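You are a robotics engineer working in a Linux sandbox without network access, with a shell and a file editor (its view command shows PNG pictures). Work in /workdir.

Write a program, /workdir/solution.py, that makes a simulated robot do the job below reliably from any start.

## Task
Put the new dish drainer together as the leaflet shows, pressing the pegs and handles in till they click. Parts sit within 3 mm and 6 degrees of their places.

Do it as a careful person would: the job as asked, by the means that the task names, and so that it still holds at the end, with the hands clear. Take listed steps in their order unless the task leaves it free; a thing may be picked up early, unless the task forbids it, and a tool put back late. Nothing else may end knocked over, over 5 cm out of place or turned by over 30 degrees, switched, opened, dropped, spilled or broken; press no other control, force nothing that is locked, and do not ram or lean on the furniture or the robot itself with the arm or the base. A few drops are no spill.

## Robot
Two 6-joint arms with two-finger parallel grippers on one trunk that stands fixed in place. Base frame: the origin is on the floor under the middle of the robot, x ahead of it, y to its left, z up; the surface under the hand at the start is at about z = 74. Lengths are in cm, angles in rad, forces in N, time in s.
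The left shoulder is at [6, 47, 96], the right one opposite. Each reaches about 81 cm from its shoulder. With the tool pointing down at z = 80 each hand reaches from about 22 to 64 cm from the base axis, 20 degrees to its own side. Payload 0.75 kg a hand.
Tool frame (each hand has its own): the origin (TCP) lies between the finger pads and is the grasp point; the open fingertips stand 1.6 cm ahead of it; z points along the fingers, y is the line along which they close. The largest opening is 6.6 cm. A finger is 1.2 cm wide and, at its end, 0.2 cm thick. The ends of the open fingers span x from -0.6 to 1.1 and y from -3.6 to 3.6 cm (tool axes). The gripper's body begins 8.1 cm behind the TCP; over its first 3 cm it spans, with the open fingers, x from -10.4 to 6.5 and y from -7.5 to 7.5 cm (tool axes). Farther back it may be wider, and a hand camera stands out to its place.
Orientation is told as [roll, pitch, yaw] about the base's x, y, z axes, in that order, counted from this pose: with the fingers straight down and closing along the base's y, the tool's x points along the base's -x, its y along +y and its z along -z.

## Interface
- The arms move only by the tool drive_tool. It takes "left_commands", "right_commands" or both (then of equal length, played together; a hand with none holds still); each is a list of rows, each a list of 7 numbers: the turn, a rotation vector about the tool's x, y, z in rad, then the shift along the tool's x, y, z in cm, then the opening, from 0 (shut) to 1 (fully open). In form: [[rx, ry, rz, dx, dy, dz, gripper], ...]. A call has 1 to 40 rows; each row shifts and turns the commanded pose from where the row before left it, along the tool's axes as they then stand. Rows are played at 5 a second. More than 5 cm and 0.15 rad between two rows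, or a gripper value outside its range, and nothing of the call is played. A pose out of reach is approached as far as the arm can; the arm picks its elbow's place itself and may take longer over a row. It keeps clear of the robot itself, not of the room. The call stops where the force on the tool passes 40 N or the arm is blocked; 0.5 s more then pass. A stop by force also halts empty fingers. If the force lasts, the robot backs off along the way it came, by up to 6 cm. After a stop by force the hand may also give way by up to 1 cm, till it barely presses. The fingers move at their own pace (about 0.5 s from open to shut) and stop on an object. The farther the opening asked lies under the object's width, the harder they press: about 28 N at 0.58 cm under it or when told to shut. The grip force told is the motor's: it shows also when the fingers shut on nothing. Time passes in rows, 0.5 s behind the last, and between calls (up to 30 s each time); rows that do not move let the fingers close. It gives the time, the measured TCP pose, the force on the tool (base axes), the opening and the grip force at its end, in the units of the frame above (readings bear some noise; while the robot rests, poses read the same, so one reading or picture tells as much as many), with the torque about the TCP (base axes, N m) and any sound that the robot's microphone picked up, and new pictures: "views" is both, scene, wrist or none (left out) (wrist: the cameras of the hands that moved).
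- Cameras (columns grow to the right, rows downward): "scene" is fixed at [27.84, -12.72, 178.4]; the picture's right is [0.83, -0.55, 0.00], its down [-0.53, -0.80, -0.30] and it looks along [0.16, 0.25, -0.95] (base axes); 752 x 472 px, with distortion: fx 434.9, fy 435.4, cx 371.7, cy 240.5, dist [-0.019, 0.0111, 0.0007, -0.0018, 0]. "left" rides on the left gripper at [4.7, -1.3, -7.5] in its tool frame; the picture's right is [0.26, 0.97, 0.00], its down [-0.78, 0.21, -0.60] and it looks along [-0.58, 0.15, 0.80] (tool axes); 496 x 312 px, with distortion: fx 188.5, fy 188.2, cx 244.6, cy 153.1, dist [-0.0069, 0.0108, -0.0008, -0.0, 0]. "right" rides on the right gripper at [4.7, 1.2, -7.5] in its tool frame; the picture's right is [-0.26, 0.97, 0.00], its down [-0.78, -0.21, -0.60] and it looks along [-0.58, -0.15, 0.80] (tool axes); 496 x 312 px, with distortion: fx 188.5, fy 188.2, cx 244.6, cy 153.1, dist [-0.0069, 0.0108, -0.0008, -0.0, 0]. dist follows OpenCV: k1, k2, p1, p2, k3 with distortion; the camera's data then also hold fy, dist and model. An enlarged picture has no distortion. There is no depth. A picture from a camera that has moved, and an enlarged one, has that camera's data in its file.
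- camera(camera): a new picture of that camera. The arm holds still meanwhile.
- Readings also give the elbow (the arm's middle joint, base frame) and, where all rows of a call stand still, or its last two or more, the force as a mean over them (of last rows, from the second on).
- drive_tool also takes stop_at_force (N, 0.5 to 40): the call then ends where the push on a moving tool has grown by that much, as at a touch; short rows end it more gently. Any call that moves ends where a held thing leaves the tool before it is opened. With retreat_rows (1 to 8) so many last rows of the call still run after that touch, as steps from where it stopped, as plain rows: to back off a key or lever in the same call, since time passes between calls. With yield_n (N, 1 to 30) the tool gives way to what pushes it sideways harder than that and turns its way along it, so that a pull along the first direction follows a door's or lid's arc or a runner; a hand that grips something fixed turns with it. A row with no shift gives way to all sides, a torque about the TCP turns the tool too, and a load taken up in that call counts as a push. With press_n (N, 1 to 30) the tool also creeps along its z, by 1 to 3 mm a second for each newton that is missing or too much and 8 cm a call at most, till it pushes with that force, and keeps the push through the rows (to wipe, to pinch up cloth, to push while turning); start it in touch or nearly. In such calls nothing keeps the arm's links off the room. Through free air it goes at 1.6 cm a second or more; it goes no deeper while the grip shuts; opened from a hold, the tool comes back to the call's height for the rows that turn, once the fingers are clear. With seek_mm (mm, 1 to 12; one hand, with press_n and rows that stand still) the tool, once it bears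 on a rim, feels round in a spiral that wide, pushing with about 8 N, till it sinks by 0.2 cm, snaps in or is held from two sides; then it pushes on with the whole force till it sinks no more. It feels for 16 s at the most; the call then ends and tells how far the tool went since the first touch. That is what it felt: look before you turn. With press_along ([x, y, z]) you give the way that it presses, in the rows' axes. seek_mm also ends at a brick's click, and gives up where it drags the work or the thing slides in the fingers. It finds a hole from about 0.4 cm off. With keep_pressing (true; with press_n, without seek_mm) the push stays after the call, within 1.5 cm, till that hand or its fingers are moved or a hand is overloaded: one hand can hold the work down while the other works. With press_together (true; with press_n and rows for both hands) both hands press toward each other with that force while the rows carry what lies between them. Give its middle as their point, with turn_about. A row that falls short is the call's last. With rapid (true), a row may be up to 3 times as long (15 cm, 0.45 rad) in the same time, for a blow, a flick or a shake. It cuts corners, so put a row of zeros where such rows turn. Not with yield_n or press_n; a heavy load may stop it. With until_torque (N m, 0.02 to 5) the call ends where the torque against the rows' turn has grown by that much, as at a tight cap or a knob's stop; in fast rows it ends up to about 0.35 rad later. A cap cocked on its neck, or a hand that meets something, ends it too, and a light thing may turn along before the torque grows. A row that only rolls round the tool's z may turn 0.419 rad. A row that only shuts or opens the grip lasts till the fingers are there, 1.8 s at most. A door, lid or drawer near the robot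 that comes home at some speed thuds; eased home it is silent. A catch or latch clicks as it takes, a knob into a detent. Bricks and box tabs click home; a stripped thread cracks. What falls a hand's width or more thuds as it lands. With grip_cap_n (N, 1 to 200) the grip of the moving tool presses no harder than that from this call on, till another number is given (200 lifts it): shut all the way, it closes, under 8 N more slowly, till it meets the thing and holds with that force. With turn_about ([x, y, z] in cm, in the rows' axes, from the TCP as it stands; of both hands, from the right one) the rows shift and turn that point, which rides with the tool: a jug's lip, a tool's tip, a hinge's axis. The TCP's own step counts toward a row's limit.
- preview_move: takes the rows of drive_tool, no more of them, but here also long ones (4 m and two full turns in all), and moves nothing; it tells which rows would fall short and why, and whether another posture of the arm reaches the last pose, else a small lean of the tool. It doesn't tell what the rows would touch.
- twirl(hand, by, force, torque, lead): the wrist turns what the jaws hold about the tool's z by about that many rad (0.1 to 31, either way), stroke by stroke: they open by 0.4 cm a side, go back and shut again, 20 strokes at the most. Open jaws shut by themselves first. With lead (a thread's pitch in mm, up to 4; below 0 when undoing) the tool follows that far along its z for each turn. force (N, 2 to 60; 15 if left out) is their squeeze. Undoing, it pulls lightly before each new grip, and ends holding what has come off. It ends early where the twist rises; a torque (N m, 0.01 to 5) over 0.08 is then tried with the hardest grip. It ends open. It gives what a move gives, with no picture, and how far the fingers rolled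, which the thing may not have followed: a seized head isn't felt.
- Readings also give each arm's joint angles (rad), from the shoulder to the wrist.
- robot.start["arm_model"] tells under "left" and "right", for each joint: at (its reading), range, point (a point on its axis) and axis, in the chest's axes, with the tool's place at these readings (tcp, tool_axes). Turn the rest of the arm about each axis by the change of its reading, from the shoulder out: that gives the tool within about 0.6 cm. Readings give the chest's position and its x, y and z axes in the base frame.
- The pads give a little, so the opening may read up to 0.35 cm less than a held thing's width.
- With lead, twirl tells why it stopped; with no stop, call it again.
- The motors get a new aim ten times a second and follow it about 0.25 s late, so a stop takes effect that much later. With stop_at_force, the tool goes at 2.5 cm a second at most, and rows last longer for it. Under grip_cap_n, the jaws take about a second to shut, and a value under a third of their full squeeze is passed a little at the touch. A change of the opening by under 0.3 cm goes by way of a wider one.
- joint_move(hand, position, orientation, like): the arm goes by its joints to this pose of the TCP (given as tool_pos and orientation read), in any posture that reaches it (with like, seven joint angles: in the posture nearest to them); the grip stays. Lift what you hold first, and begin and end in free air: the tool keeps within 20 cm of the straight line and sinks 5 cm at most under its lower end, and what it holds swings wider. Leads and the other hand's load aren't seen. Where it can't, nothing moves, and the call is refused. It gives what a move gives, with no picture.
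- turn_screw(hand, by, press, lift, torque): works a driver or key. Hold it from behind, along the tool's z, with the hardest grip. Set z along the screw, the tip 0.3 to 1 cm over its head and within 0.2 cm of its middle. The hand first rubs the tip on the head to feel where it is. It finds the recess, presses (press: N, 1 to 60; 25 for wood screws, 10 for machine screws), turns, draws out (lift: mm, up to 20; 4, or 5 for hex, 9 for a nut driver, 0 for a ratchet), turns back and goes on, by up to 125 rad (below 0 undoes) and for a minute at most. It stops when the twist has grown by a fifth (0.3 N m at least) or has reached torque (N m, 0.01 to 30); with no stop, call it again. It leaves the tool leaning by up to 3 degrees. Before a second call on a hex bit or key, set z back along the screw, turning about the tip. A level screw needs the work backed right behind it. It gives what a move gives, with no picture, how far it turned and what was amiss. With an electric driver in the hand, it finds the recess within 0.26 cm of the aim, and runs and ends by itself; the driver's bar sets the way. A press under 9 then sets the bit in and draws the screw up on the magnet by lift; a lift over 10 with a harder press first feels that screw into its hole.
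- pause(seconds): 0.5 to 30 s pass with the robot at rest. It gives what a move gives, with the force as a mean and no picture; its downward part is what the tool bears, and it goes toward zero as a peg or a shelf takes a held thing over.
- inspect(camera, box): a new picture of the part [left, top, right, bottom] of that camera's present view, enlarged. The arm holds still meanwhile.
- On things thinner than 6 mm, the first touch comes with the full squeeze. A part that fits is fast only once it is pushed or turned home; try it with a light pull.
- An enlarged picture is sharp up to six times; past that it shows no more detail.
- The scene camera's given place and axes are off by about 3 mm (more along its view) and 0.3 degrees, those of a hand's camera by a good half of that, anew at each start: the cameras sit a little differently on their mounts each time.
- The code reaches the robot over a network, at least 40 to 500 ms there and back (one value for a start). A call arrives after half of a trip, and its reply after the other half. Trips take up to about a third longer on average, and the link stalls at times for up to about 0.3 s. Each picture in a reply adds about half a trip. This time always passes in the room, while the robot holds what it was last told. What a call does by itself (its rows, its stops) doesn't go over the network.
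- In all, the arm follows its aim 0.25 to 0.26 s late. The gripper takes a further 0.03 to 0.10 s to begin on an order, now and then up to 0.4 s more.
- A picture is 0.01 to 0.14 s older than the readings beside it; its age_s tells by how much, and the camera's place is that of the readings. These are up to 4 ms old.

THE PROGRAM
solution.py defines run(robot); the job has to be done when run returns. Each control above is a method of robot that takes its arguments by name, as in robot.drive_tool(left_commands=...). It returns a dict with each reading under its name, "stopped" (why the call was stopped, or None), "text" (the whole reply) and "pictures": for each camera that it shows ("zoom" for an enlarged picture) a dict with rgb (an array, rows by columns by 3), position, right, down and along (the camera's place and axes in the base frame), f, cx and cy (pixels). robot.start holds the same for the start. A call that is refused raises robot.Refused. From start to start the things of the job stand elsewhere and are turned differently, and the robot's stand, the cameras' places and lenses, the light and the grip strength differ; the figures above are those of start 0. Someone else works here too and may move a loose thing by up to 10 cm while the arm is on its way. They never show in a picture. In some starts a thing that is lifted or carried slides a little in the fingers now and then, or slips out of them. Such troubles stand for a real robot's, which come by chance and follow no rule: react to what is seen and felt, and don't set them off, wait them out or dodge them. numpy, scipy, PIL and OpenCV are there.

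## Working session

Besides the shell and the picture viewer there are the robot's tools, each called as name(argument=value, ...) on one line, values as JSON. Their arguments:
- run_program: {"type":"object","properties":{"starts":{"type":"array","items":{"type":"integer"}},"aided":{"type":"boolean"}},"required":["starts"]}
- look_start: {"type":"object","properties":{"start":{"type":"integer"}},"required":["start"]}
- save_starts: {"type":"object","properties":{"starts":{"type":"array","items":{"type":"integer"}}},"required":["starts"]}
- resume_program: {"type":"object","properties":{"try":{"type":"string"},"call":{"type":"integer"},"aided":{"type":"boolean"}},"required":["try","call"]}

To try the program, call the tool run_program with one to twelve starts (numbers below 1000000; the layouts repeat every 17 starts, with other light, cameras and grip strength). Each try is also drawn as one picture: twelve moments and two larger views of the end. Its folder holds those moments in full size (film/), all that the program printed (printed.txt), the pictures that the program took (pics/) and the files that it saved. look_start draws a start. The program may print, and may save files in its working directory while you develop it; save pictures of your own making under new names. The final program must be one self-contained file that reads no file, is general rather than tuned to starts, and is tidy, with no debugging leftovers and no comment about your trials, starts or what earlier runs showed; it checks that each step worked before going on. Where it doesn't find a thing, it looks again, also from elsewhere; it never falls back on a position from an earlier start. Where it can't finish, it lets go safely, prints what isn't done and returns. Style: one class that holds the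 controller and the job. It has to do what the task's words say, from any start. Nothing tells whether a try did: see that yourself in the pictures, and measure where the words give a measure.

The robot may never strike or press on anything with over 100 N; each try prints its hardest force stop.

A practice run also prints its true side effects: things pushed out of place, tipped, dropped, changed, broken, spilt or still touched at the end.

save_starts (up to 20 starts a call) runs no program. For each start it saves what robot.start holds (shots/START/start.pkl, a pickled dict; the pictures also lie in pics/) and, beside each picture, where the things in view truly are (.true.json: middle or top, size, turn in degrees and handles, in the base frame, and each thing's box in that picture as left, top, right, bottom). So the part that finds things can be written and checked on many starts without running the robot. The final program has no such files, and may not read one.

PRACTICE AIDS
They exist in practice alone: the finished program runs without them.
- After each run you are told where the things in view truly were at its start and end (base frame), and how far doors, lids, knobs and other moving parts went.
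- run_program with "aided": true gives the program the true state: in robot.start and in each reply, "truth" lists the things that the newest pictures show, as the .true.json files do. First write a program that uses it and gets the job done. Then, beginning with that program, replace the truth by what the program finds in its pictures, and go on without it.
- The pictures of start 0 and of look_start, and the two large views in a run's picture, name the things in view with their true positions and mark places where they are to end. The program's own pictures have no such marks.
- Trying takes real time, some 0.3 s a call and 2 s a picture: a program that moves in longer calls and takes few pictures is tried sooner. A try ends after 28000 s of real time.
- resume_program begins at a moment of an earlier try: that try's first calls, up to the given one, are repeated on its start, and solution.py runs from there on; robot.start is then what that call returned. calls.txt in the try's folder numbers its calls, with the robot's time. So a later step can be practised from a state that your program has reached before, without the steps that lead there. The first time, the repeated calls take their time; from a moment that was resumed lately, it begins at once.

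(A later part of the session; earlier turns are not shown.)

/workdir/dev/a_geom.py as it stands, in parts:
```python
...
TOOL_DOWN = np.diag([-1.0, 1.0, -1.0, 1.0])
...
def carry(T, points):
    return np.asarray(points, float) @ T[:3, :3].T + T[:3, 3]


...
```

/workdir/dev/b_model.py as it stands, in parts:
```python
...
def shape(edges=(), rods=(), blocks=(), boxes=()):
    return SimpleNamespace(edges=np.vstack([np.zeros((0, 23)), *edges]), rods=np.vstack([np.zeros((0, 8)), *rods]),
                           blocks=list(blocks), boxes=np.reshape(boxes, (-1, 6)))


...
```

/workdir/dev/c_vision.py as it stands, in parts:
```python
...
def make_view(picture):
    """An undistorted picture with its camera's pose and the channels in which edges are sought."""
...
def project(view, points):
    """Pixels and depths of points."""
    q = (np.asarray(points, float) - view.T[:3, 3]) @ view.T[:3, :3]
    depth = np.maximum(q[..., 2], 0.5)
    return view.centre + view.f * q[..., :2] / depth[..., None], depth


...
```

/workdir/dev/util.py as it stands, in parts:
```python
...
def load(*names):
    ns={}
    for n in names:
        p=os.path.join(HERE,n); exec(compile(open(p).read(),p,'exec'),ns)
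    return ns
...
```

```bash
cd /workdir; cat dev/c_vision.py dev/util.py dev/t1.py dev/mot.py; cat solution.py | tail -80
```

```text
# ---------------------------------------------------------------- pictures


def make_view(picture):
    """An undistorted picture with its camera's pose and the channels in which edges are sought."""
    T = np.eye(4)
    T[:3, :3] = Rotation.from_matrix(np.column_stack([picture[k] for k in ("right", "down", "along")])).as_matrix()
    T[:3, 3] = picture["position"]
    rgb = picture["rgb"].astype(np.float32)
    r, g, b = cv2.split(rgb)
    channels = [np.log(0.4 * g + 0.6 * b + 30),
                1.5 * np.clip((r - g) / (r + g + 20), 0.1, 0.6),
                1.5 * np.clip((g - r) / (r + g + 20), 0.0, 0.5),
                np.log(r + 30)]
    return SimpleNamespace(T=T, f=picture["f"], centre=np.array([picture["cx"], picture["cy"]]), rgb=rgb,
                           channels=channels, slopes={}, hidden=np.zeros(r.shape, np.uint8))


def slopes(view, blur):
    """Gradients (channel, row, column, 2) of the view at this blur, scaled to the height of a step."""
    if blur not in view.slopes:
        soft = [cv2.GaussianBlur(c, (0, 0), blur) for c in view.channels]
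        gain = 2.5 * math.hypot(blur, 0.9) / 8
        view.slopes[blur] = np.stack([np.dstack([cv2.Sobel(c, -1, 1, 0), cv2.Sobel(c, -1, 0, 1)]) for c in soft]) * gain
    return view.slopes[blur]


def project(view, points):
    """Pixels and depths of points."""
    q = (np.asarray(points, float) - view.T[:3, 3]) @ view.T[:3, :3]
    depth = np.maximum(q[..., 2], 0.5)
    return view.centre + view.f * q[..., :2] / depth[..., None], depth


def lookup(image, pixels, outside=0):
    """The image's values at the nearest pixels."""
    x, y = np.rint(np.clip(pixels, -1, 9999)).astype(int).T
    inside = (x >= 0) & (y >= 0) & (x < image.shape[1]) & (y < image.shape[0])
    return np.where(inside, image[np.where(inside, y, 0), np.where(inside, x, 0)], outside).T


def paint_hull(mask, pixels):
    corners = np.rint(np.clip(pixels, -8000, 8000) * 8).astype(np.int32)
    cv2.fillConvexPoly(mask, cv2.convexHull(corners), 1, shift=3)


def silhouette(view, kind, T):
    mask = np.zeros_like(view.hidden)
    form = SHAPES[kind]
    for corners in form.blocks:
        pixels, depth = project(view, carry(T, corners))
        if depth.min() > 1:
            paint_hull(mask, pixels)
    if len(form.rods):
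        centres = carry(T, form.rods[:, :3])
        across = unit(np.cross(centres - view.T[:3, 3], view.T[:3, 1]))
        other = unit(np.cross(across, centres - view.T[:3, 3]))
        angles = np.arange(12)[:, None, None] * math.pi / 6
        pixels, depth = project(view, centres + form.rods[:, 6:7] * (np.cos(angles) * across + np.sin(angles) * other))
        for k in np.flatnonzero(depth.min(axis=0) > 1):
            paint_hull(mask, pixels[:, k])
    return mask


def grown(mask, pixels):
    size = 2 * max(1, round(pixels)) + 1
    return cv2.dilate(mask, np.ones((size, size), np.uint8))


def edges_of(view, kind, T, hidden=None, above=-1.0):
    """The edges that a thing at T shows in the view: point, tangent, way to the brighter side (own axes), channel."""
    form = SHAPES[kind]
    eye = carry(inverse(T), view.T[:3, 3])
    e = form.edges
    sight = unit(eye - e[:, :3])
    first, second = (e[:, 6:9] * sight).sum(1) > 0.06, (e[:, 9:12] * sight).sum(1) > 0.06
    both, outline = first & second, (first != second) & (e[:, 20] > 0)
    contrast = np.where(both, e[:, 18] - e[:, 19], np.where(e[:, 21] >= 0, 1, np.where(first, e[:, 18], e[:, 19]) - FLOOR))
    side = np.where(first[:, None], e[:, 12:15], e[:, 15:18]) * np.sign(contrast)[:, None]
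    channel = np.where(both, e[:, 22], np.maximum(e[:, 21], LIGHT))
    rows = [np.column_stack([e[:, :6], side, channel, outline])[(both | outline) & (contrast != 0)]]
    r = form.rods
    sight = unit(eye - r[:, :3])
    across = np.cross(r[:, 3:6], sight)
    seen = np.linalg.norm(across, axis=1) > 0.12
    for sign in (-1, 1):
        out = sign * unit(across)
        rows.append(np.column_stack([r[:, :3] + r[:, 6:7] * out, r[:, 3:6], -out, r[:, 7], np.ones(len(r))])[seen])
    rows = np.vstack(rows)
    pixels, normals, depth = edge_pixels(view, rows, T)
    covered = view.hidden if hidden is None else view.hidden | hidden
    keep = (lookup(covered, pixels + 3 * normals, 1) == 0) & (lookup(covered, pixels - 3 * normals, 1) == 0)
    keep &= (depth > 2) & (rows[:, 2] > above)
    if form.blocks:
        keep &= (rows[:, 10] == 0) | (lookup(silhouette(view, kind, T), pixels - 2.5 * normals) == 0)
    rows = rows[keep]
    if len(form.boxes):
        ray = eye - rows[:, None, :3]
        ray[np.abs(ray) < 1e-6] = 1e-6
        a, b = (form.boxes[:, :3] + 0.04 - rows[:, None, :3]) / ray, (form.boxes[:, 3:] - 0.04 - rows[:, None, :3]) / ray
        enter, leave = np.minimum(a, b).max(2), np.maximum(a, b).min(2)
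        rows = rows[~((enter < leave) & (enter > 0)).any(1)]
    return rows


def edge_pixels(view, rows, T):
    """Pixels of the edges, their normals in the picture (toward the brighter side) and their depths."""
    points = carry(T, rows[:, :3])
    pixels, depth = project(view, points)
    along = project(view, points + 0.02 * rows[:, 3:6] @ T[:3, :3].T)[0] - pixels
    side = project(view, points + 0.02 * rows[:, 6:9] @ T[:3, :3].T)[0] - pixels
    normals = unit(along[:, ::-1] * [1, -1])
    return pixels, normals * np.where((normals * side).sum(1) < 0, -1, 1)[:, None], depth


def match_edges(view, rows, T, reach):
    """For each edge: its pixel, its normal, the way along that to the best edge in the picture, and that one's weight."""
    pixels, normals, _ = edge_pixels(view, rows, T)
    blur = 2.0 if reach > 7 else 1.0
    ways = np.arange(-math.ceil(reach) - 1, math.ceil(reach) + 2)
    probes = (pixels[:, None] + ways[None, :, None] * normals[:, None]).astype(np.float32)
    found = np.zeros(probes.shape, np.float32)
    for channel in np.unique(rows[:, 9]).astype(int):
        mine = rows[:, 9] == channel
        found[mine] = cv2.remap(slopes(view, blur)[channel], probes[mine], None, cv2.INTER_LINEAR)
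    rise = (found * normals[:, None]).sum(2)
    straight = rise > 0.88 * np.linalg.norm(found, axis=2)
    left, mid, right = rise[:, :-2], rise[:, 1:-1], rise[:, 2:]
    worth = np.clip((mid - 0.03) / 0.12, 0, 1) * straight[:, 1:-1] * (mid >= left) * (mid > right)
    best = np.argmax(worth * np.sqrt(np.clip(mid, 0, 0.6)) * np.exp(-(ways[1:-1] / reach) ** 2), axis=1)
    k = np.arange(len(rows)), best
    fine = 0.5 * (left[k] - right[k]) / np.minimum(left[k] - 2 * mid[k] + right[k], -1e-6)
    return pixels, normals, ways[1:-1][best] + np.clip(fine, -0.5, 0.5), worth[k]


def edge_rates(view, rows, T, normals, pivot):
    """How far each edge moves along its normal for a shift, and a turn about the pivot (outer axes)."""
    points = carry(T, rows[:, :3])
    pixels, depth = project(view, points)
    slant = ((pixels - view.centre) * normals).sum(1) / view.f
    rate = np.column_stack([normals, -slant]) @ view.T[:3, :3].T * (view.f / depth)[:, None]
    return np.hstack([rate, np.cross(points - pivot, rate)])


def refine(view, rows, T, prior, spread, reaches):
    """Moves T till its edges lie on the picture's. prior: the expected pose's frame (T's own at that pose, pivot) and spread."""
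    expected, frame = prior
    axes = np.kron(np.eye(2), frame[:3, :3])
    stiffness = axes @ np.diag(1 / np.square(spread)) @ axes.T
    offset = inverse(expected) @ frame
    for reach in reaches:
        _, normals, way, weight = match_edges(view, rows, T, reach)
        here = T @ offset
        rates, gone = edge_rates(view, rows, T, normals, here[:3, 3]), step_between(frame, here)
        step, scale = np.zeros(6), max(0.7, reach / 4)
        for soft in (2.0, 1.4, 1.0, 1.0):
            w = weight / (1 + ((way - rates @ step) / (soft * scale)) ** 2) ** 2 / (2.5 * scale) ** 2
            step = np.linalg.solve(rates.T * w @ rates + stiffness, rates.T * w @ way - stiffness @ gone)
        T = moved(here, step) @ inverse(offset)
    return T


def agreement(view, rows, T):
    """The share of the edges that the picture shows in their places."""
    if len(rows) < 12:
        return 0.0
    _, _, way, weight = match_edges(view, rows, T, 2.5)
    return float(np.mean(np.sqrt(weight) * np.exp(-(way / 1.5) ** 2)))


import os,sys,pickle,json,glob
HERE=os.path.dirname(os.path.abspath(__file__))
def load(*names):
    ns={}
    for n in names:
        p=os.path.join(HERE,n); exec(compile(open(p).read(),p,'exec'),ns)
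    return ns
import numpy as np, cv2
np.set_printoptions(precision=3,suppress=True,linewidth=200)
def readpic(png):
    p=json.load(open(png[:-4]+'.json')); p={k:(np.array(v) if isinstance(v,list) else v) for k,v in p.items()}
    p['rgb']=cv2.imread(png)[:,:,::-1].copy(); return p
def draw(S,view,items,scale=2,gamma=0.8):
    im=cv2.resize((255*(view.rgb/255.)**gamma).astype(np.uint8)[:,:,::-1],None,fx=scale,fy=scale,interpolation=cv2.INTER_CUBIC).copy()
    for rows,T in items:
        if not len(rows): continue
        px,n,way,w=S['match_edges'](view,rows,T,2.5)
        for p,nn,a,b in zip(px,n,way,w):
            q=(p+0.5)*scale-0.5; t=nn[::-1]*[1,-1]*1.5
            col=(0,255,0) if b>0.2 and abs(a)<1.2 else (255,0,255)
            cv2.line(im,tuple(np.rint((q-t)*8).astype(int)),tuple(np.rint((q+t)*8).astype(int)),col,1,cv2.LINE_AA,3)
    return im
from util import *
S=load('a_geom.py','b_model.py','c_vision.py'); globals().update(S)
import time
L=pickle.load(open('runs/005_start7/log.pkl','rb'))
T0=flat(54.2,14.2,74,np.radians(-89))
out=[]
T=T0
for i in (1,2,3):
    v=make_view(L[i]['pic'])
    t=time.time()
    for k in range(2):
        rows=edges_of(v,'base',T)
        T=refine(v,rows,T,(T0,T0),[1,1,.3,.01,.01,.05],[12,8,5,3] if i==1 and k==0 else [4,3,2])
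    print(i,step_between(T0,T),agreement(v,rows,T),len(rows),time.time()-t)
    out.append(draw(S,v,[(rows,T)]))
cv2.imwrite('a.png',np.vstack(out[1:]))
import numpy as np, cv2, pickle, math, time
from scipy.spatial.transform import Rotation as Rot
R0=np.diag([-1.,1,-1])
def rpy(o): return Rot.from_euler('xyz',o).as_matrix()@R0
def torpy(R): return Rot.from_matrix(R@R0).as_euler('xyz')
np.set_printoptions(precision=3,suppress=True,linewidth=200)
class M:
    def __init__(s,robot):
        s.r=robot; s.last=robot.start; s.log=[]
        s.p={h:np.array(robot.start[h+'_tool_pos'],float) for h in('left','right')}
        s.R={h:rpy(robot.start[h+'_orientation']) for h in('left','right')}
        s.g={h:1. for h in s.p}
    def rows(s,h,p,R,g,step=3.,rstep=0.12,hold=0):
        p0,R0_=s.p[h],s.R[h]
        rv=Rot.from_matrix(R0_.T@R).as_rotvec()
        n=max(1,int(np.ceil(max(np.linalg.norm(p-p0)/step,np.linalg.norm(rv)/rstep))))
        out=[];Rc=R0_
        for i in range(n):
            out.append([*map(float,rv/n),*map(float,Rc.T@(p-p0)/n),g])
            Rc=Rc@Rot.from_rotvec(rv/n).as_matrix()
        return out+[[0,0,0,0,0,0,g]]*hold
    def go(s,h,p=None,o=None,g=None,step=3.,hold=0,R=None,quiet=False,**kw):
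        p=s.p[h] if p is None else np.array(p,float)
        if R is None: R=s.R[h] if o is None else rpy(o)
        g=s.g[h] if g is None else g
        kw.setdefault('views','none')
        rows=s.rows(h,p,R,g,step,hold=hold)
        for i in range(0,len(rows),40):
            r=s.r.drive_tool(**{h+'_commands':rows[i:i+40]},**kw)
        s.p[h],s.R[h],s.g[h]=p,R,g; s.last=r
        if not quiet: print(h,'t',r['time'],'cmd',p,torpy(R),'err',np.array(r[h+'_tool_pos'])-p,Rot.from_matrix(rpy(r[h+'_orientation'])@R.T).as_rotvec(),'F',r[h+'_force'],'op',r[h+'_opening'],r[h+'_grip_force'],r['stopped'])
        return r
    def pic(s,cam,box=None,tag=''):
        r=s.r.camera(camera=cam) if box is None else s.r.inspect(camera=cam,box=box)
        p=r['pictures'][cam if box is None else 'zoom']
        s.log.append(dict(tag=tag,cam=cam,box=box,pic=p,read={k:v for k,v in s.last.items() if k not in('pictures',)},truth=r.get('truth')))
        return p
    def save(s): pickle.dump(s.log,open('log.pkl','wb'))
import numpy as np, cv2, pickle, math, time
from scipy.spatial.transform import Rotation as Rot
R0=np.diag([-1.,1,-1])
def rpy(o): return Rot.from_euler('xyz',o).as_matrix()@R0
def torpy(R): return Rot.from_matrix(R@R0).as_euler('xyz')
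np.set_printoptions(precision=3,suppress=True,linewidth=200)
class M:
    def __init__(s,robot):
        s.r=robot; s.last=robot.start; s.log=[]
        s.p={h:np.array(robot.start[h+'_tool_pos'],float) for h in('left','right')}
        s.R={h:rpy(robot.start[h+'_orientation']) for h in('left','right')}
        s.g={h:1. for h in s.p}
    def rows(s,h,p,R,g,step=3.,rstep=0.12,hold=0):
        p0,R0_=s.p[h],s.R[h]
        rv=Rot.from_matrix(R0_.T@R).as_rotvec()
        n=max(1,int(np.ceil(max(np.linalg.norm(p-p0)/step,np.linalg.norm(rv)/rstep))))
        out=[];Rc=R0_
        for i in range(n):
            out.append([*map(float,rv/n),*map(float,Rc.T@(p-p0)/n),g])
            Rc=Rc@Rot.from_rotvec(rv/n).as_matrix()
        return out+[[0,0,0,0,0,0,g]]*hold
    def go(s,h,p=None,o=None,g=None,step=3.,hold=0,R=None,quiet=False,**kw):
        p=s.p[h] if p is None else np.array(p,float)
        if R is None: R=s.R[h] if o is None else rpy(o)
        g=s.g[h] if g is None else g
        kw.setdefault('views','none')
        rows=s.rows(h,p,R,g,step,hold=hold)
        for i in range(0,len(rows),40):
            r=s.r.drive_tool(**{h+'_commands':rows[i:i+40]},**kw)
        s.p[h],s.R[h],s.g[h]=p,R,g; s.last=r
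        if not quiet: print(h,'t',r['time'],'cmd',p,torpy(R),'err',np.array(r[h+'_tool_pos'])-p,Rot.from_matrix(rpy(r[h+'_orientation'])@R.T).as_rotvec(),'F',r[h+'_force'],'op',r[h+'_opening'],r[h+'_grip_force'],r['stopped'])
        return r
    def pic(s,cam,box=None,tag=''):
        r=s.r.camera(camera=cam) if box is None else s.r.inspect(camera=cam,box=box)
        p=r['pictures'][cam if box is None else 'zoom']
        s.log.append(dict(tag=tag,cam=cam,box=box,pic=p,read={k:v for k,v in s.last.items() if k not in('pictures',)},truth=r.get('truth')))
        return p
    def save(s): pickle.dump(s.log,open('log.pkl','wb'))
def proj(c,P):
    d=np.array(P)-c['position']; z=d@c['along']
    return c['cx']+c['f']*(d@c['right'])/z, c['cy']+c['f']*(d@c['down'])/z, c['f']/z
def run(robot):
    m=M(robot)
    c=robot.start['pictures']['scene']
    for h,s in(('left',1),('right',-1)):
        m.go(h,[25,s*25,108],[0,0,-s*0.5]); m.go(h,[12,s*20,106],[0,0,-s*1.2])
    m.pic('scene',[0,0,752,472],'full')
    T=m.log[-1]['truth']
    def zoom(P,half,tag):
        u,v,k=proj(c,P); a=half*k
        m.pic('scene',[max(0,int(u-a*1.59)),max(0,int(v-a)),min(752,int(u+a*1.59)),min(472,int(v+a))],tag)
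    g=lambda n:[np.array(t['centre']) for t in T if n in t['name']]
    zoom(g('base')[0],17,'base')
    zoom(np.mean(g('hoop')[:6],0),15,'hoops')
    zoom(np.mean(g('tumbler')+g('handle')*2,0),15,'pegs')
    zoom(np.mean(g('tumbler'),0),9,'pegz')
    zoom(np.mean(g('handle'),0),8,'handlez')
    for p in g('cup'): zoom(p,8,'cup')
    b=g('base')[0]
    m.go('left',[25,25,108],[0,0,-0.5])
    p=np.array([b[0]-8,b[1]+8,90])
    for d,o in (([0,0,2],[0,0,0]),([3,-3,0],[0,-0.3,-0.8]),([0,3,0],[0,0,-1.5])):
        m.go('left',p+d,o,g=0.15,hold=2); m.pic('left',[100,0,396,186],'wbase')
    p=np.mean(g('hoop')[:6],0); p[2]=93
    for d,o in (([-7,0,0],[0,0,0]),([2,3,0],[0,-0.2,0.8])):
        m.go('left',p+d,o,g=0.8,hold=2); m.pic('left',[100,0,396,186],'whoops')
    m.go('right',[25,-25,108],[0,0,0.5])
    p=np.mean(g('tumbler'),0); p[2]=92
    m.go('right',p+[0,-3,0],[0,0,1.],g=0.8,hold=2); m.pic('right',[100,0,396,186],'wpegs')
    p=np.mean(g('handle'),0); p[2]=90
    m.go('right',p+[-2,-3,0],[0,0,0.7],g=0.8,hold=2); m.pic('right',[100,0,396,186],'wpegs')
    m.save()
```

View /workdir/start0/pics/000_scene.png

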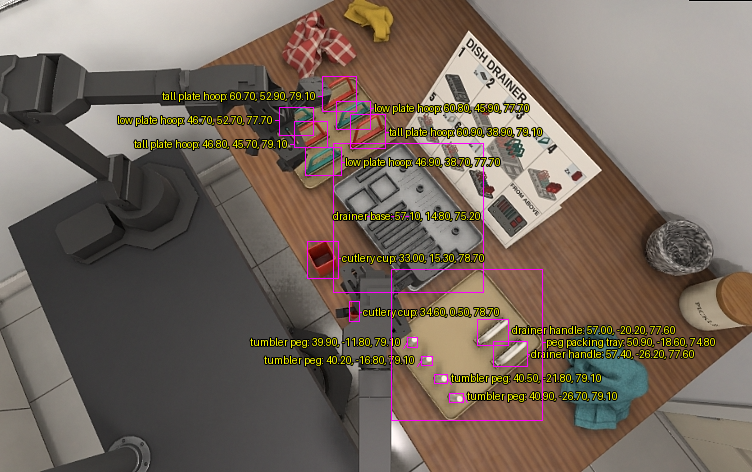

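```bash
cd /workdir; cat > dev/sheet.py <<'E'
from util import *
import sys
def sheet(ims,cols,w=None):
    h=max(i.shape[0] for i in ims); W=max(i.shape[1] for i in ims)
    rows=(len(ims)+cols-1)//cols
    out=np.zeros((rows*h,cols*W,3),np.uint8)
    for k,i in enumerate(ims): out[k//cols*h:k//cols*h+i.shape[0],k%cols*W:k%cols*W+i.shape[1]]=i
    return out
if __name__=='__main__':
    L=pickle.load(open(sys.argv[1],'rb'))
    idx=[int(a) for a in sys.argv[3:]] or range(len(L))
    for i,l in enumerate(L): print(i,l['tag'],l['cam'],l['box'],l['pic']['rgb'].shape,round(l['pic']['f']))
    cv2.imwrite('a.png',sheet([L[i]['pic']['rgb'][:,:,::-1] for i in idx],int(sys.argv[2])))
E
python dev/sheet.py runs/009_start1/log.pkl 2 0 1 2 3 4 5
```

```text
0 full scene [0, 0, 752, 472] (472, 752, 3) 460
1 base scene [237, 159, 473, 307] (472, 752, 3) 1479
2 hoops scene [213, 99, 398, 216] (472, 752, 3) 1868
3 pegs scene [363, 254, 622, 417] (472, 752, 3) 1336
4 pegz scene [371, 299, 532, 400] (472, 752, 3) 2157
5 handlez scene [463, 280, 598, 364] (472, 752, 3) 2561
6 cup scene [325, 316, 470, 407] (472, 752, 3) 2398
7 cup scene [353, 358, 508, 456] (472, 752, 3) 2216
8 wbase left [100, 0, 396, 186] (312, 496, 3) 316
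9 wbase left [100, 0, 396, 186] (312, 496, 3) 316
10 wbase left [100, 0, 396, 186] (312, 496, 3) 316
11 whoops left [100, 0, 396, 186] (312, 496, 3) 316
12 whoops left [100, 0, 396, 186] (312, 496, 3) 316
13 wpegs right [100, 0, 396, 186] (312, 496, 3) 316
14 wpegs right [100, 0, 396, 186] (312, 496, 3) 316
```

View /workdir/a.png

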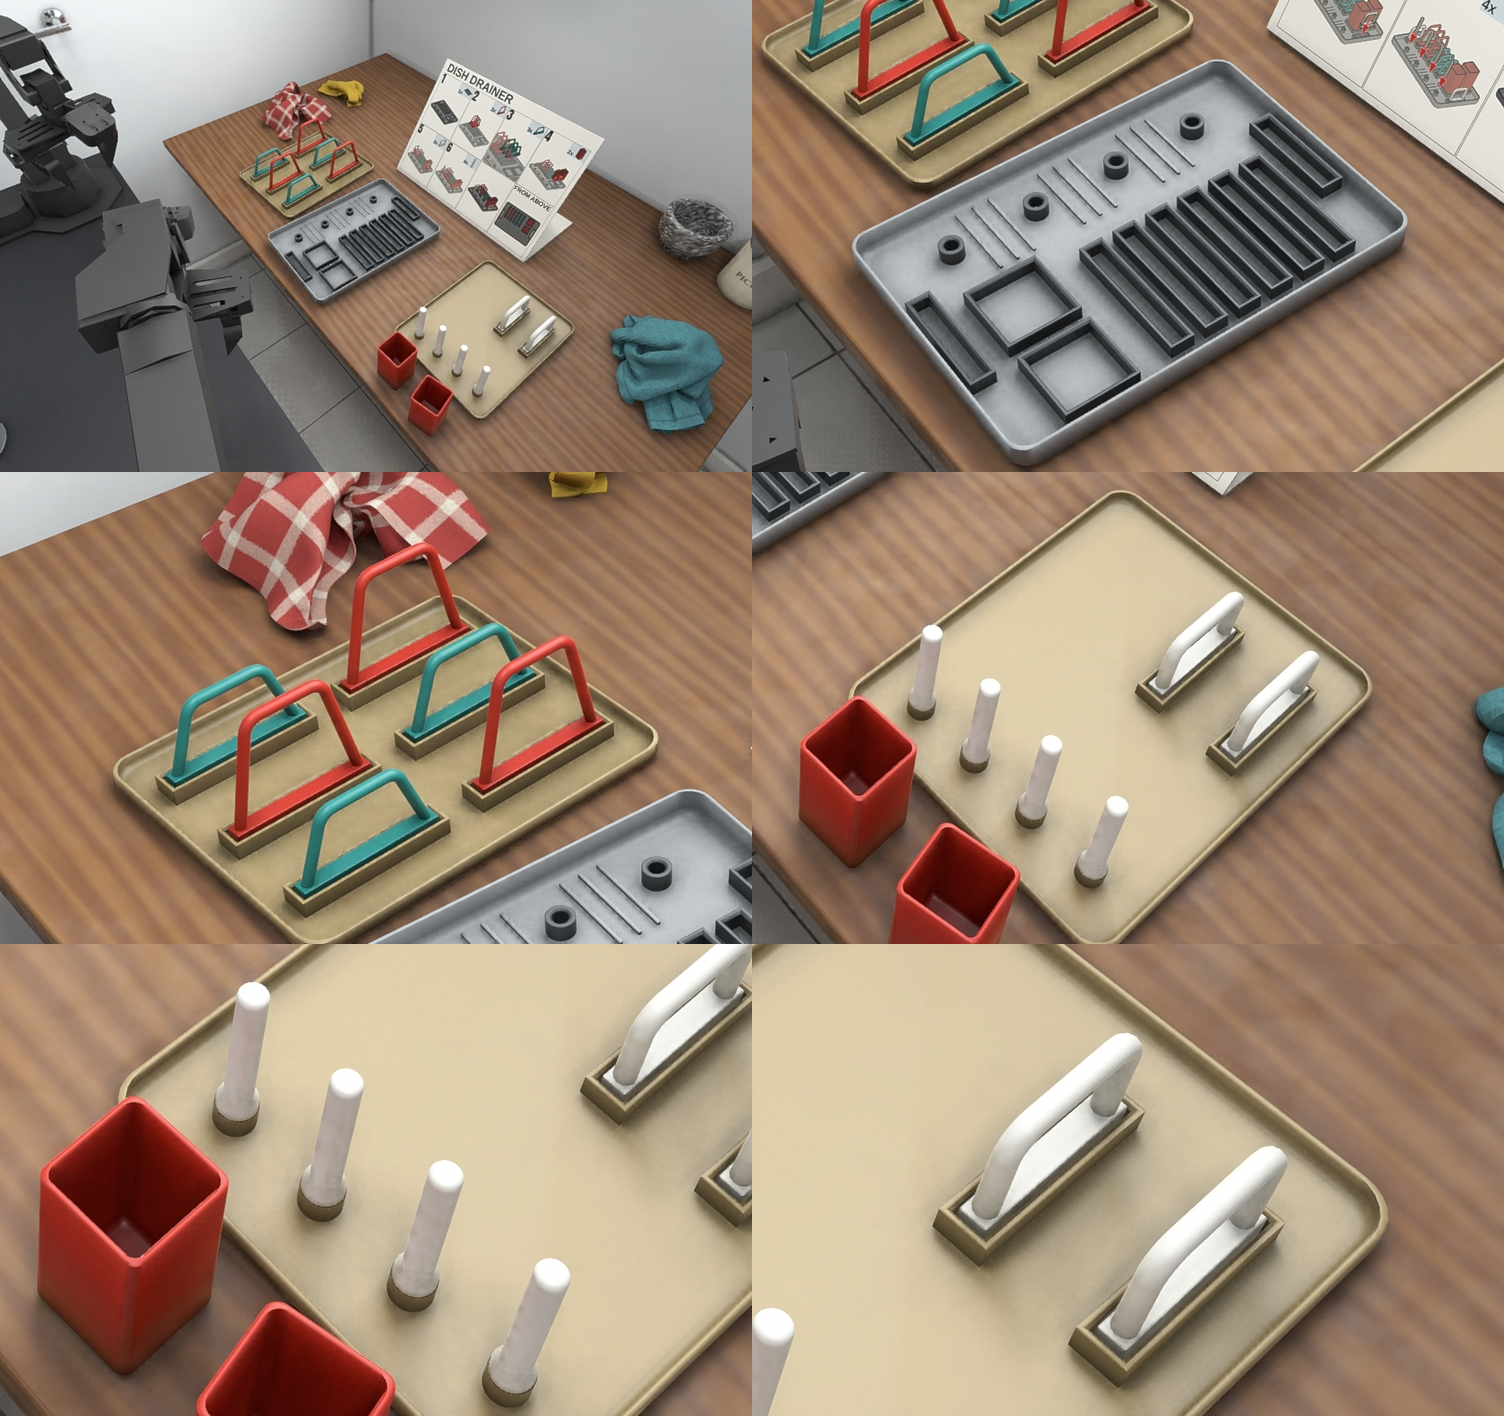

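```bash
cd /workdir; python dev/sheet.py runs/009_start1/log.pkl 3 8 9 10 11 12 13 14 >/dev/null; cp a.png m0.png;  python dev/sheet.py runs/009_start9/log.pkl 3 8 9 10 11 12 13 14 >/dev/null; python -c "
import cv2,numpy as np
cv2.imwrite('a.png',np.vstack([cv2.imread('m0.png'),cv2.imread('a.png')]))
import pickle
L=pickle.load(open('runs/009_start1/log.pkl','rb'))
for t in L[0]['truth']: print(t)
"
```

```text
{'name': 'drainer base', 'centre': [53.2, 4.8, 75.2], 'size': [34.0, 23.0, 2.4], 'yaw': 178.0, 'tilt': 0, 'foot_top_z': [74.0, 76.4]}
{'name': 'tall plate hoop', 'centre': [64.2, 38.8, 79.1], 'size': [1.2, 10.4, 9.3], 'yaw': -86.0, 'tilt': 0, 'foot_top_z': [74.4, 83.7]}
{'name': 'tall plate hoop', 'centre': [50.7, 30.9, 79.1], 'size': [1.2, 10.4, 9.3], 'yaw': -86.0, 'tilt': 0, 'foot_top_z': [74.4, 83.7]}
{'name': 'tall plate hoop', 'centre': [65.2, 24.9, 79.1], 'size': [1.2, 10.4, 9.3], 'yaw': -86.0, 'tilt': 0, 'foot_top_z': [74.4, 83.7]}
{'name': 'low plate hoop', 'centre': [50.2, 37.8, 77.7], 'size': [1.2, 10.4, 6.5], 'yaw': -86.0, 'tilt': 0, 'foot_top_z': [74.4, 80.9]}
{'name': 'low plate hoop', 'centre': [64.7, 31.9, 77.7], 'size': [1.2, 10.4, 6.5], 'yaw': -86.0, 'tilt': 0, 'foot_top_z': [74.4, 80.9]}
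{'name': 'low plate hoop', 'centre': [51.2, 23.9, 77.7], 'size': [1.2, 10.4, 6.5], 'yaw': -86.0, 'tilt': 0, 'foot_top_z': [74.4, 80.9]}
{'name': 'cutlery cup', 'centre': [38.5, -26.5, 78.7], 'size': [5.2, 5.2, 9.5], 'yaw': -86.0, 'tilt': 0, 'foot_top_z': [74.0, 83.5]}
{'name': 'cutlery cup', 'centre': [37.4, -36.1, 78.7], 'size': [5.2, 5.2, 9.5], 'yaw': 14.0, 'tilt': 0, 'foot_top_z': [74.0, 83.5]}
{'name': 'tumbler peg', 'centre': [47.2, -23.6, 79.1], 'size': [1.8, 1.8, 9.4], 'yaw': 91.0, 'tilt': 0, 'foot_top_z': [74.4, 83.8]}
{'name': 'tumbler peg', 'centre': [47.3, -28.6, 79.1], 'size': [1.8, 1.8, 9.4], 'yaw': 91.0, 'tilt': 0, 'foot_top_z': [74.4, 83.8]}
{'name': 'tumbler peg', 'centre': [47.4, -33.6, 79.1], 'size': [1.8, 1.8, 9.4], 'yaw': 91.0, 'tilt': 0, 'foot_top_z': [74.4, 83.8]}
{'name': 'tumbler peg', 'centre': [47.4, -38.6, 79.1], 'size': [1.8, 1.8, 9.4], 'yaw': 91.0, 'tilt': 0, 'foot_top_z': [74.4, 83.8]}
{'name': 'drainer handle', 'centre': [63.8, -32.9, 77.6], 'size': [1.2, 8.0, 6.5], 'yaw': -89.0, 'tilt': 0, 'foot_top_z': [74.4, 80.9]}
{'name': 'drainer handle', 'centre': [63.9, -38.9, 77.6], 'size': [1.2, 8.0, 6.5], 'yaw': -89.0, 'tilt': 0, 'foot_top_z': [74.4, 80.9]}
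```

View /workdir/a.png

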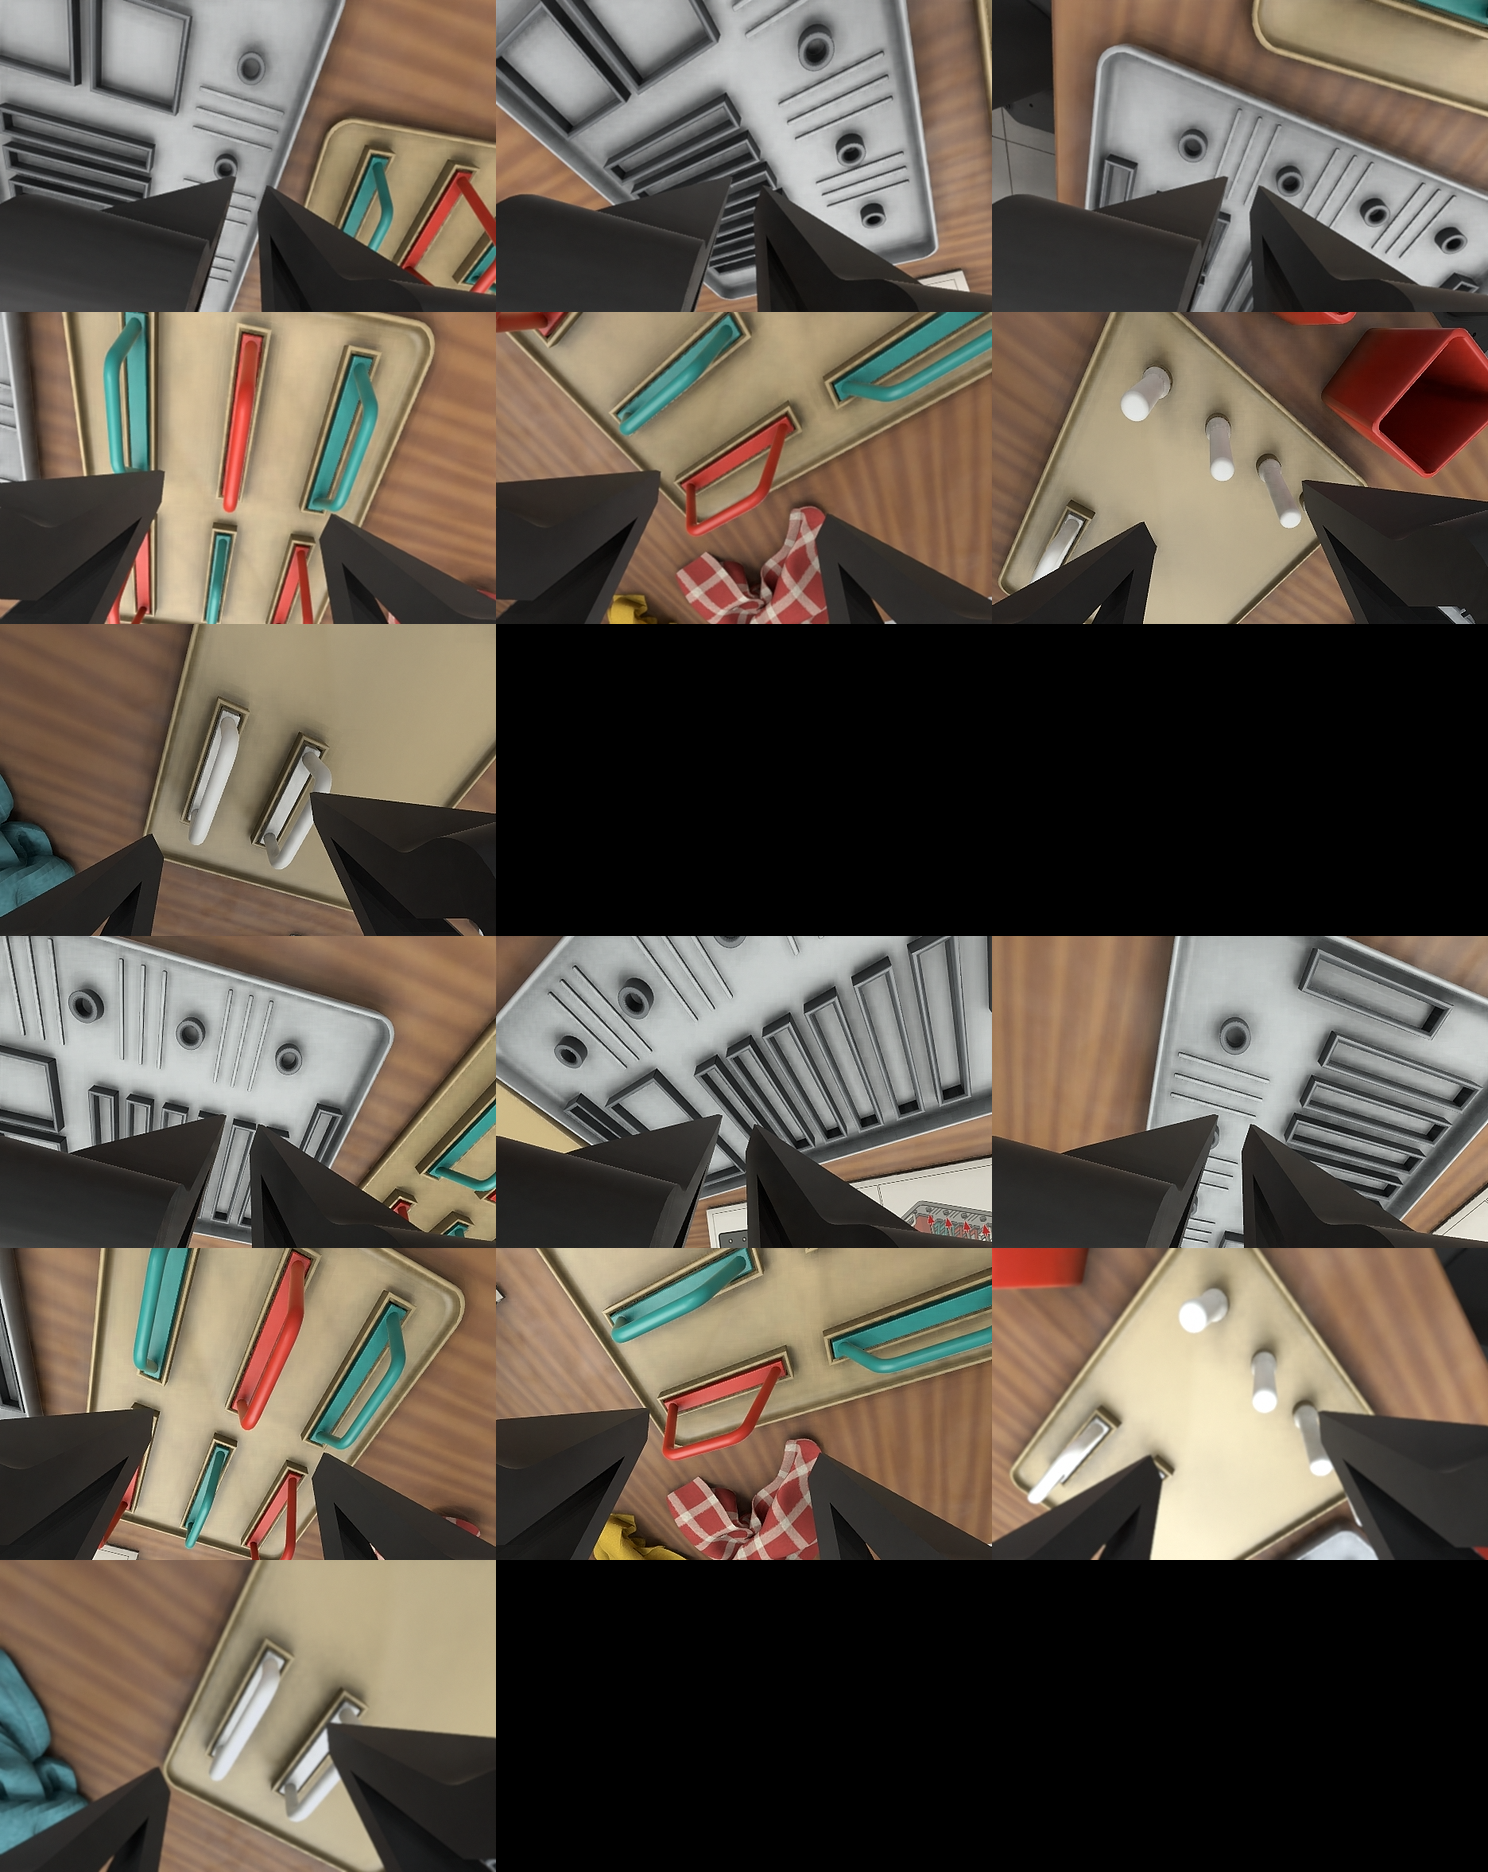

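```bash
cd /workdir; cat > dev/t2.py <<'E'
from util import *
from sheet import sheet
S=load('a_geom.py','b_model.py','c_vision.py'); globals().update(S)
L=pickle.load(open('runs/008_start7/log.pkl','rb'))
for i,l in enumerate(L): print(i,l['tag'],l['cam'],l['box'],l['pic']['rgb'].shape,round(l['pic']['f']),l['read'].get(l['cam']+'_opening'))
def tool(read,h):
    T=np.eye(4);T[:3,:3]=Rotation.from_euler('xyz',read[h+'_orientation']).as_matrix();T[:3,3]=read[h+'_tool_pos'];return T@TOOL_DOWN
ims=[]
for l in L:
    if l['tag']!='fing' or l['cam']=='scene': continue
    v=make_view(l['pic']); h=l['cam']; T=tool(l['read'],h); op=l['read'][h+'_opening']
    im=(255*(v.rgb/255)**0.6).astype(np.uint8)[:,:,::-1].copy()
    for s in(-1,1):
        P=np.array([[x,s*(op/2+y),z] for z,xs,ys in((1.6,(-0.35,0.85),(0,0.25)),(-4.4,(-2.4,2.9),(0,2.6))) for x in xs for y in ys])
        px,d=project(v,carry(T,P))
        cv2.polylines(im,[cv2.convexHull(px.astype(np.int32))],True,(0,255,0))
    ims.append(im)
cv2.imwrite('a.png',sheet(ims,3))
E
python dev/t2.py
```

```text
0 top scene [318, 168, 478, 268] (472, 752, 3) 2933 None
1 top scene [229, 145, 529, 335] (472, 752, 3) 1548 None
2 side scene [318, 168, 478, 268] (472, 752, 3) 2933 None
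3 side scene [229, 145, 529, 335] (472, 752, 3) 1548 None
4 under scene [318, 168, 478, 268] (472, 752, 3) 2933 None
5 under scene [229, 145, 529, 335] (472, 752, 3) 1548 None
6 fing left [0, 0, 496, 312] (312, 496, 3) 188 0.0
7 fing right [0, 0, 496, 312] (312, 496, 3) 188 0.0
8 fing left [0, 0, 496, 312] (312, 496, 3) 188 1.03
9 fing right [0, 0, 496, 312] (312, 496, 3) 188 1.0
10 fing left [0, 0, 496, 312] (312, 496, 3) 188 2.03
11 fing right [0, 0, 496, 312] (312, 496, 3) 188 2.02
12 fing left [0, 0, 496, 312] (312, 496, 3) 188 4.01
13 fing right [0, 0, 496, 312] (312, 496, 3) 188 4.01
14 fing left [0, 0, 496, 312] (312, 496, 3) 188 5.29
15 fing right [0, 0, 496, 312] (312, 496, 3) 188 5.3
16 fing left [0, 0, 496, 312] (312, 496, 3) 188 6.61
17 fing right [0, 0, 496, 312] (312, 496, 3) 188 6.61
```

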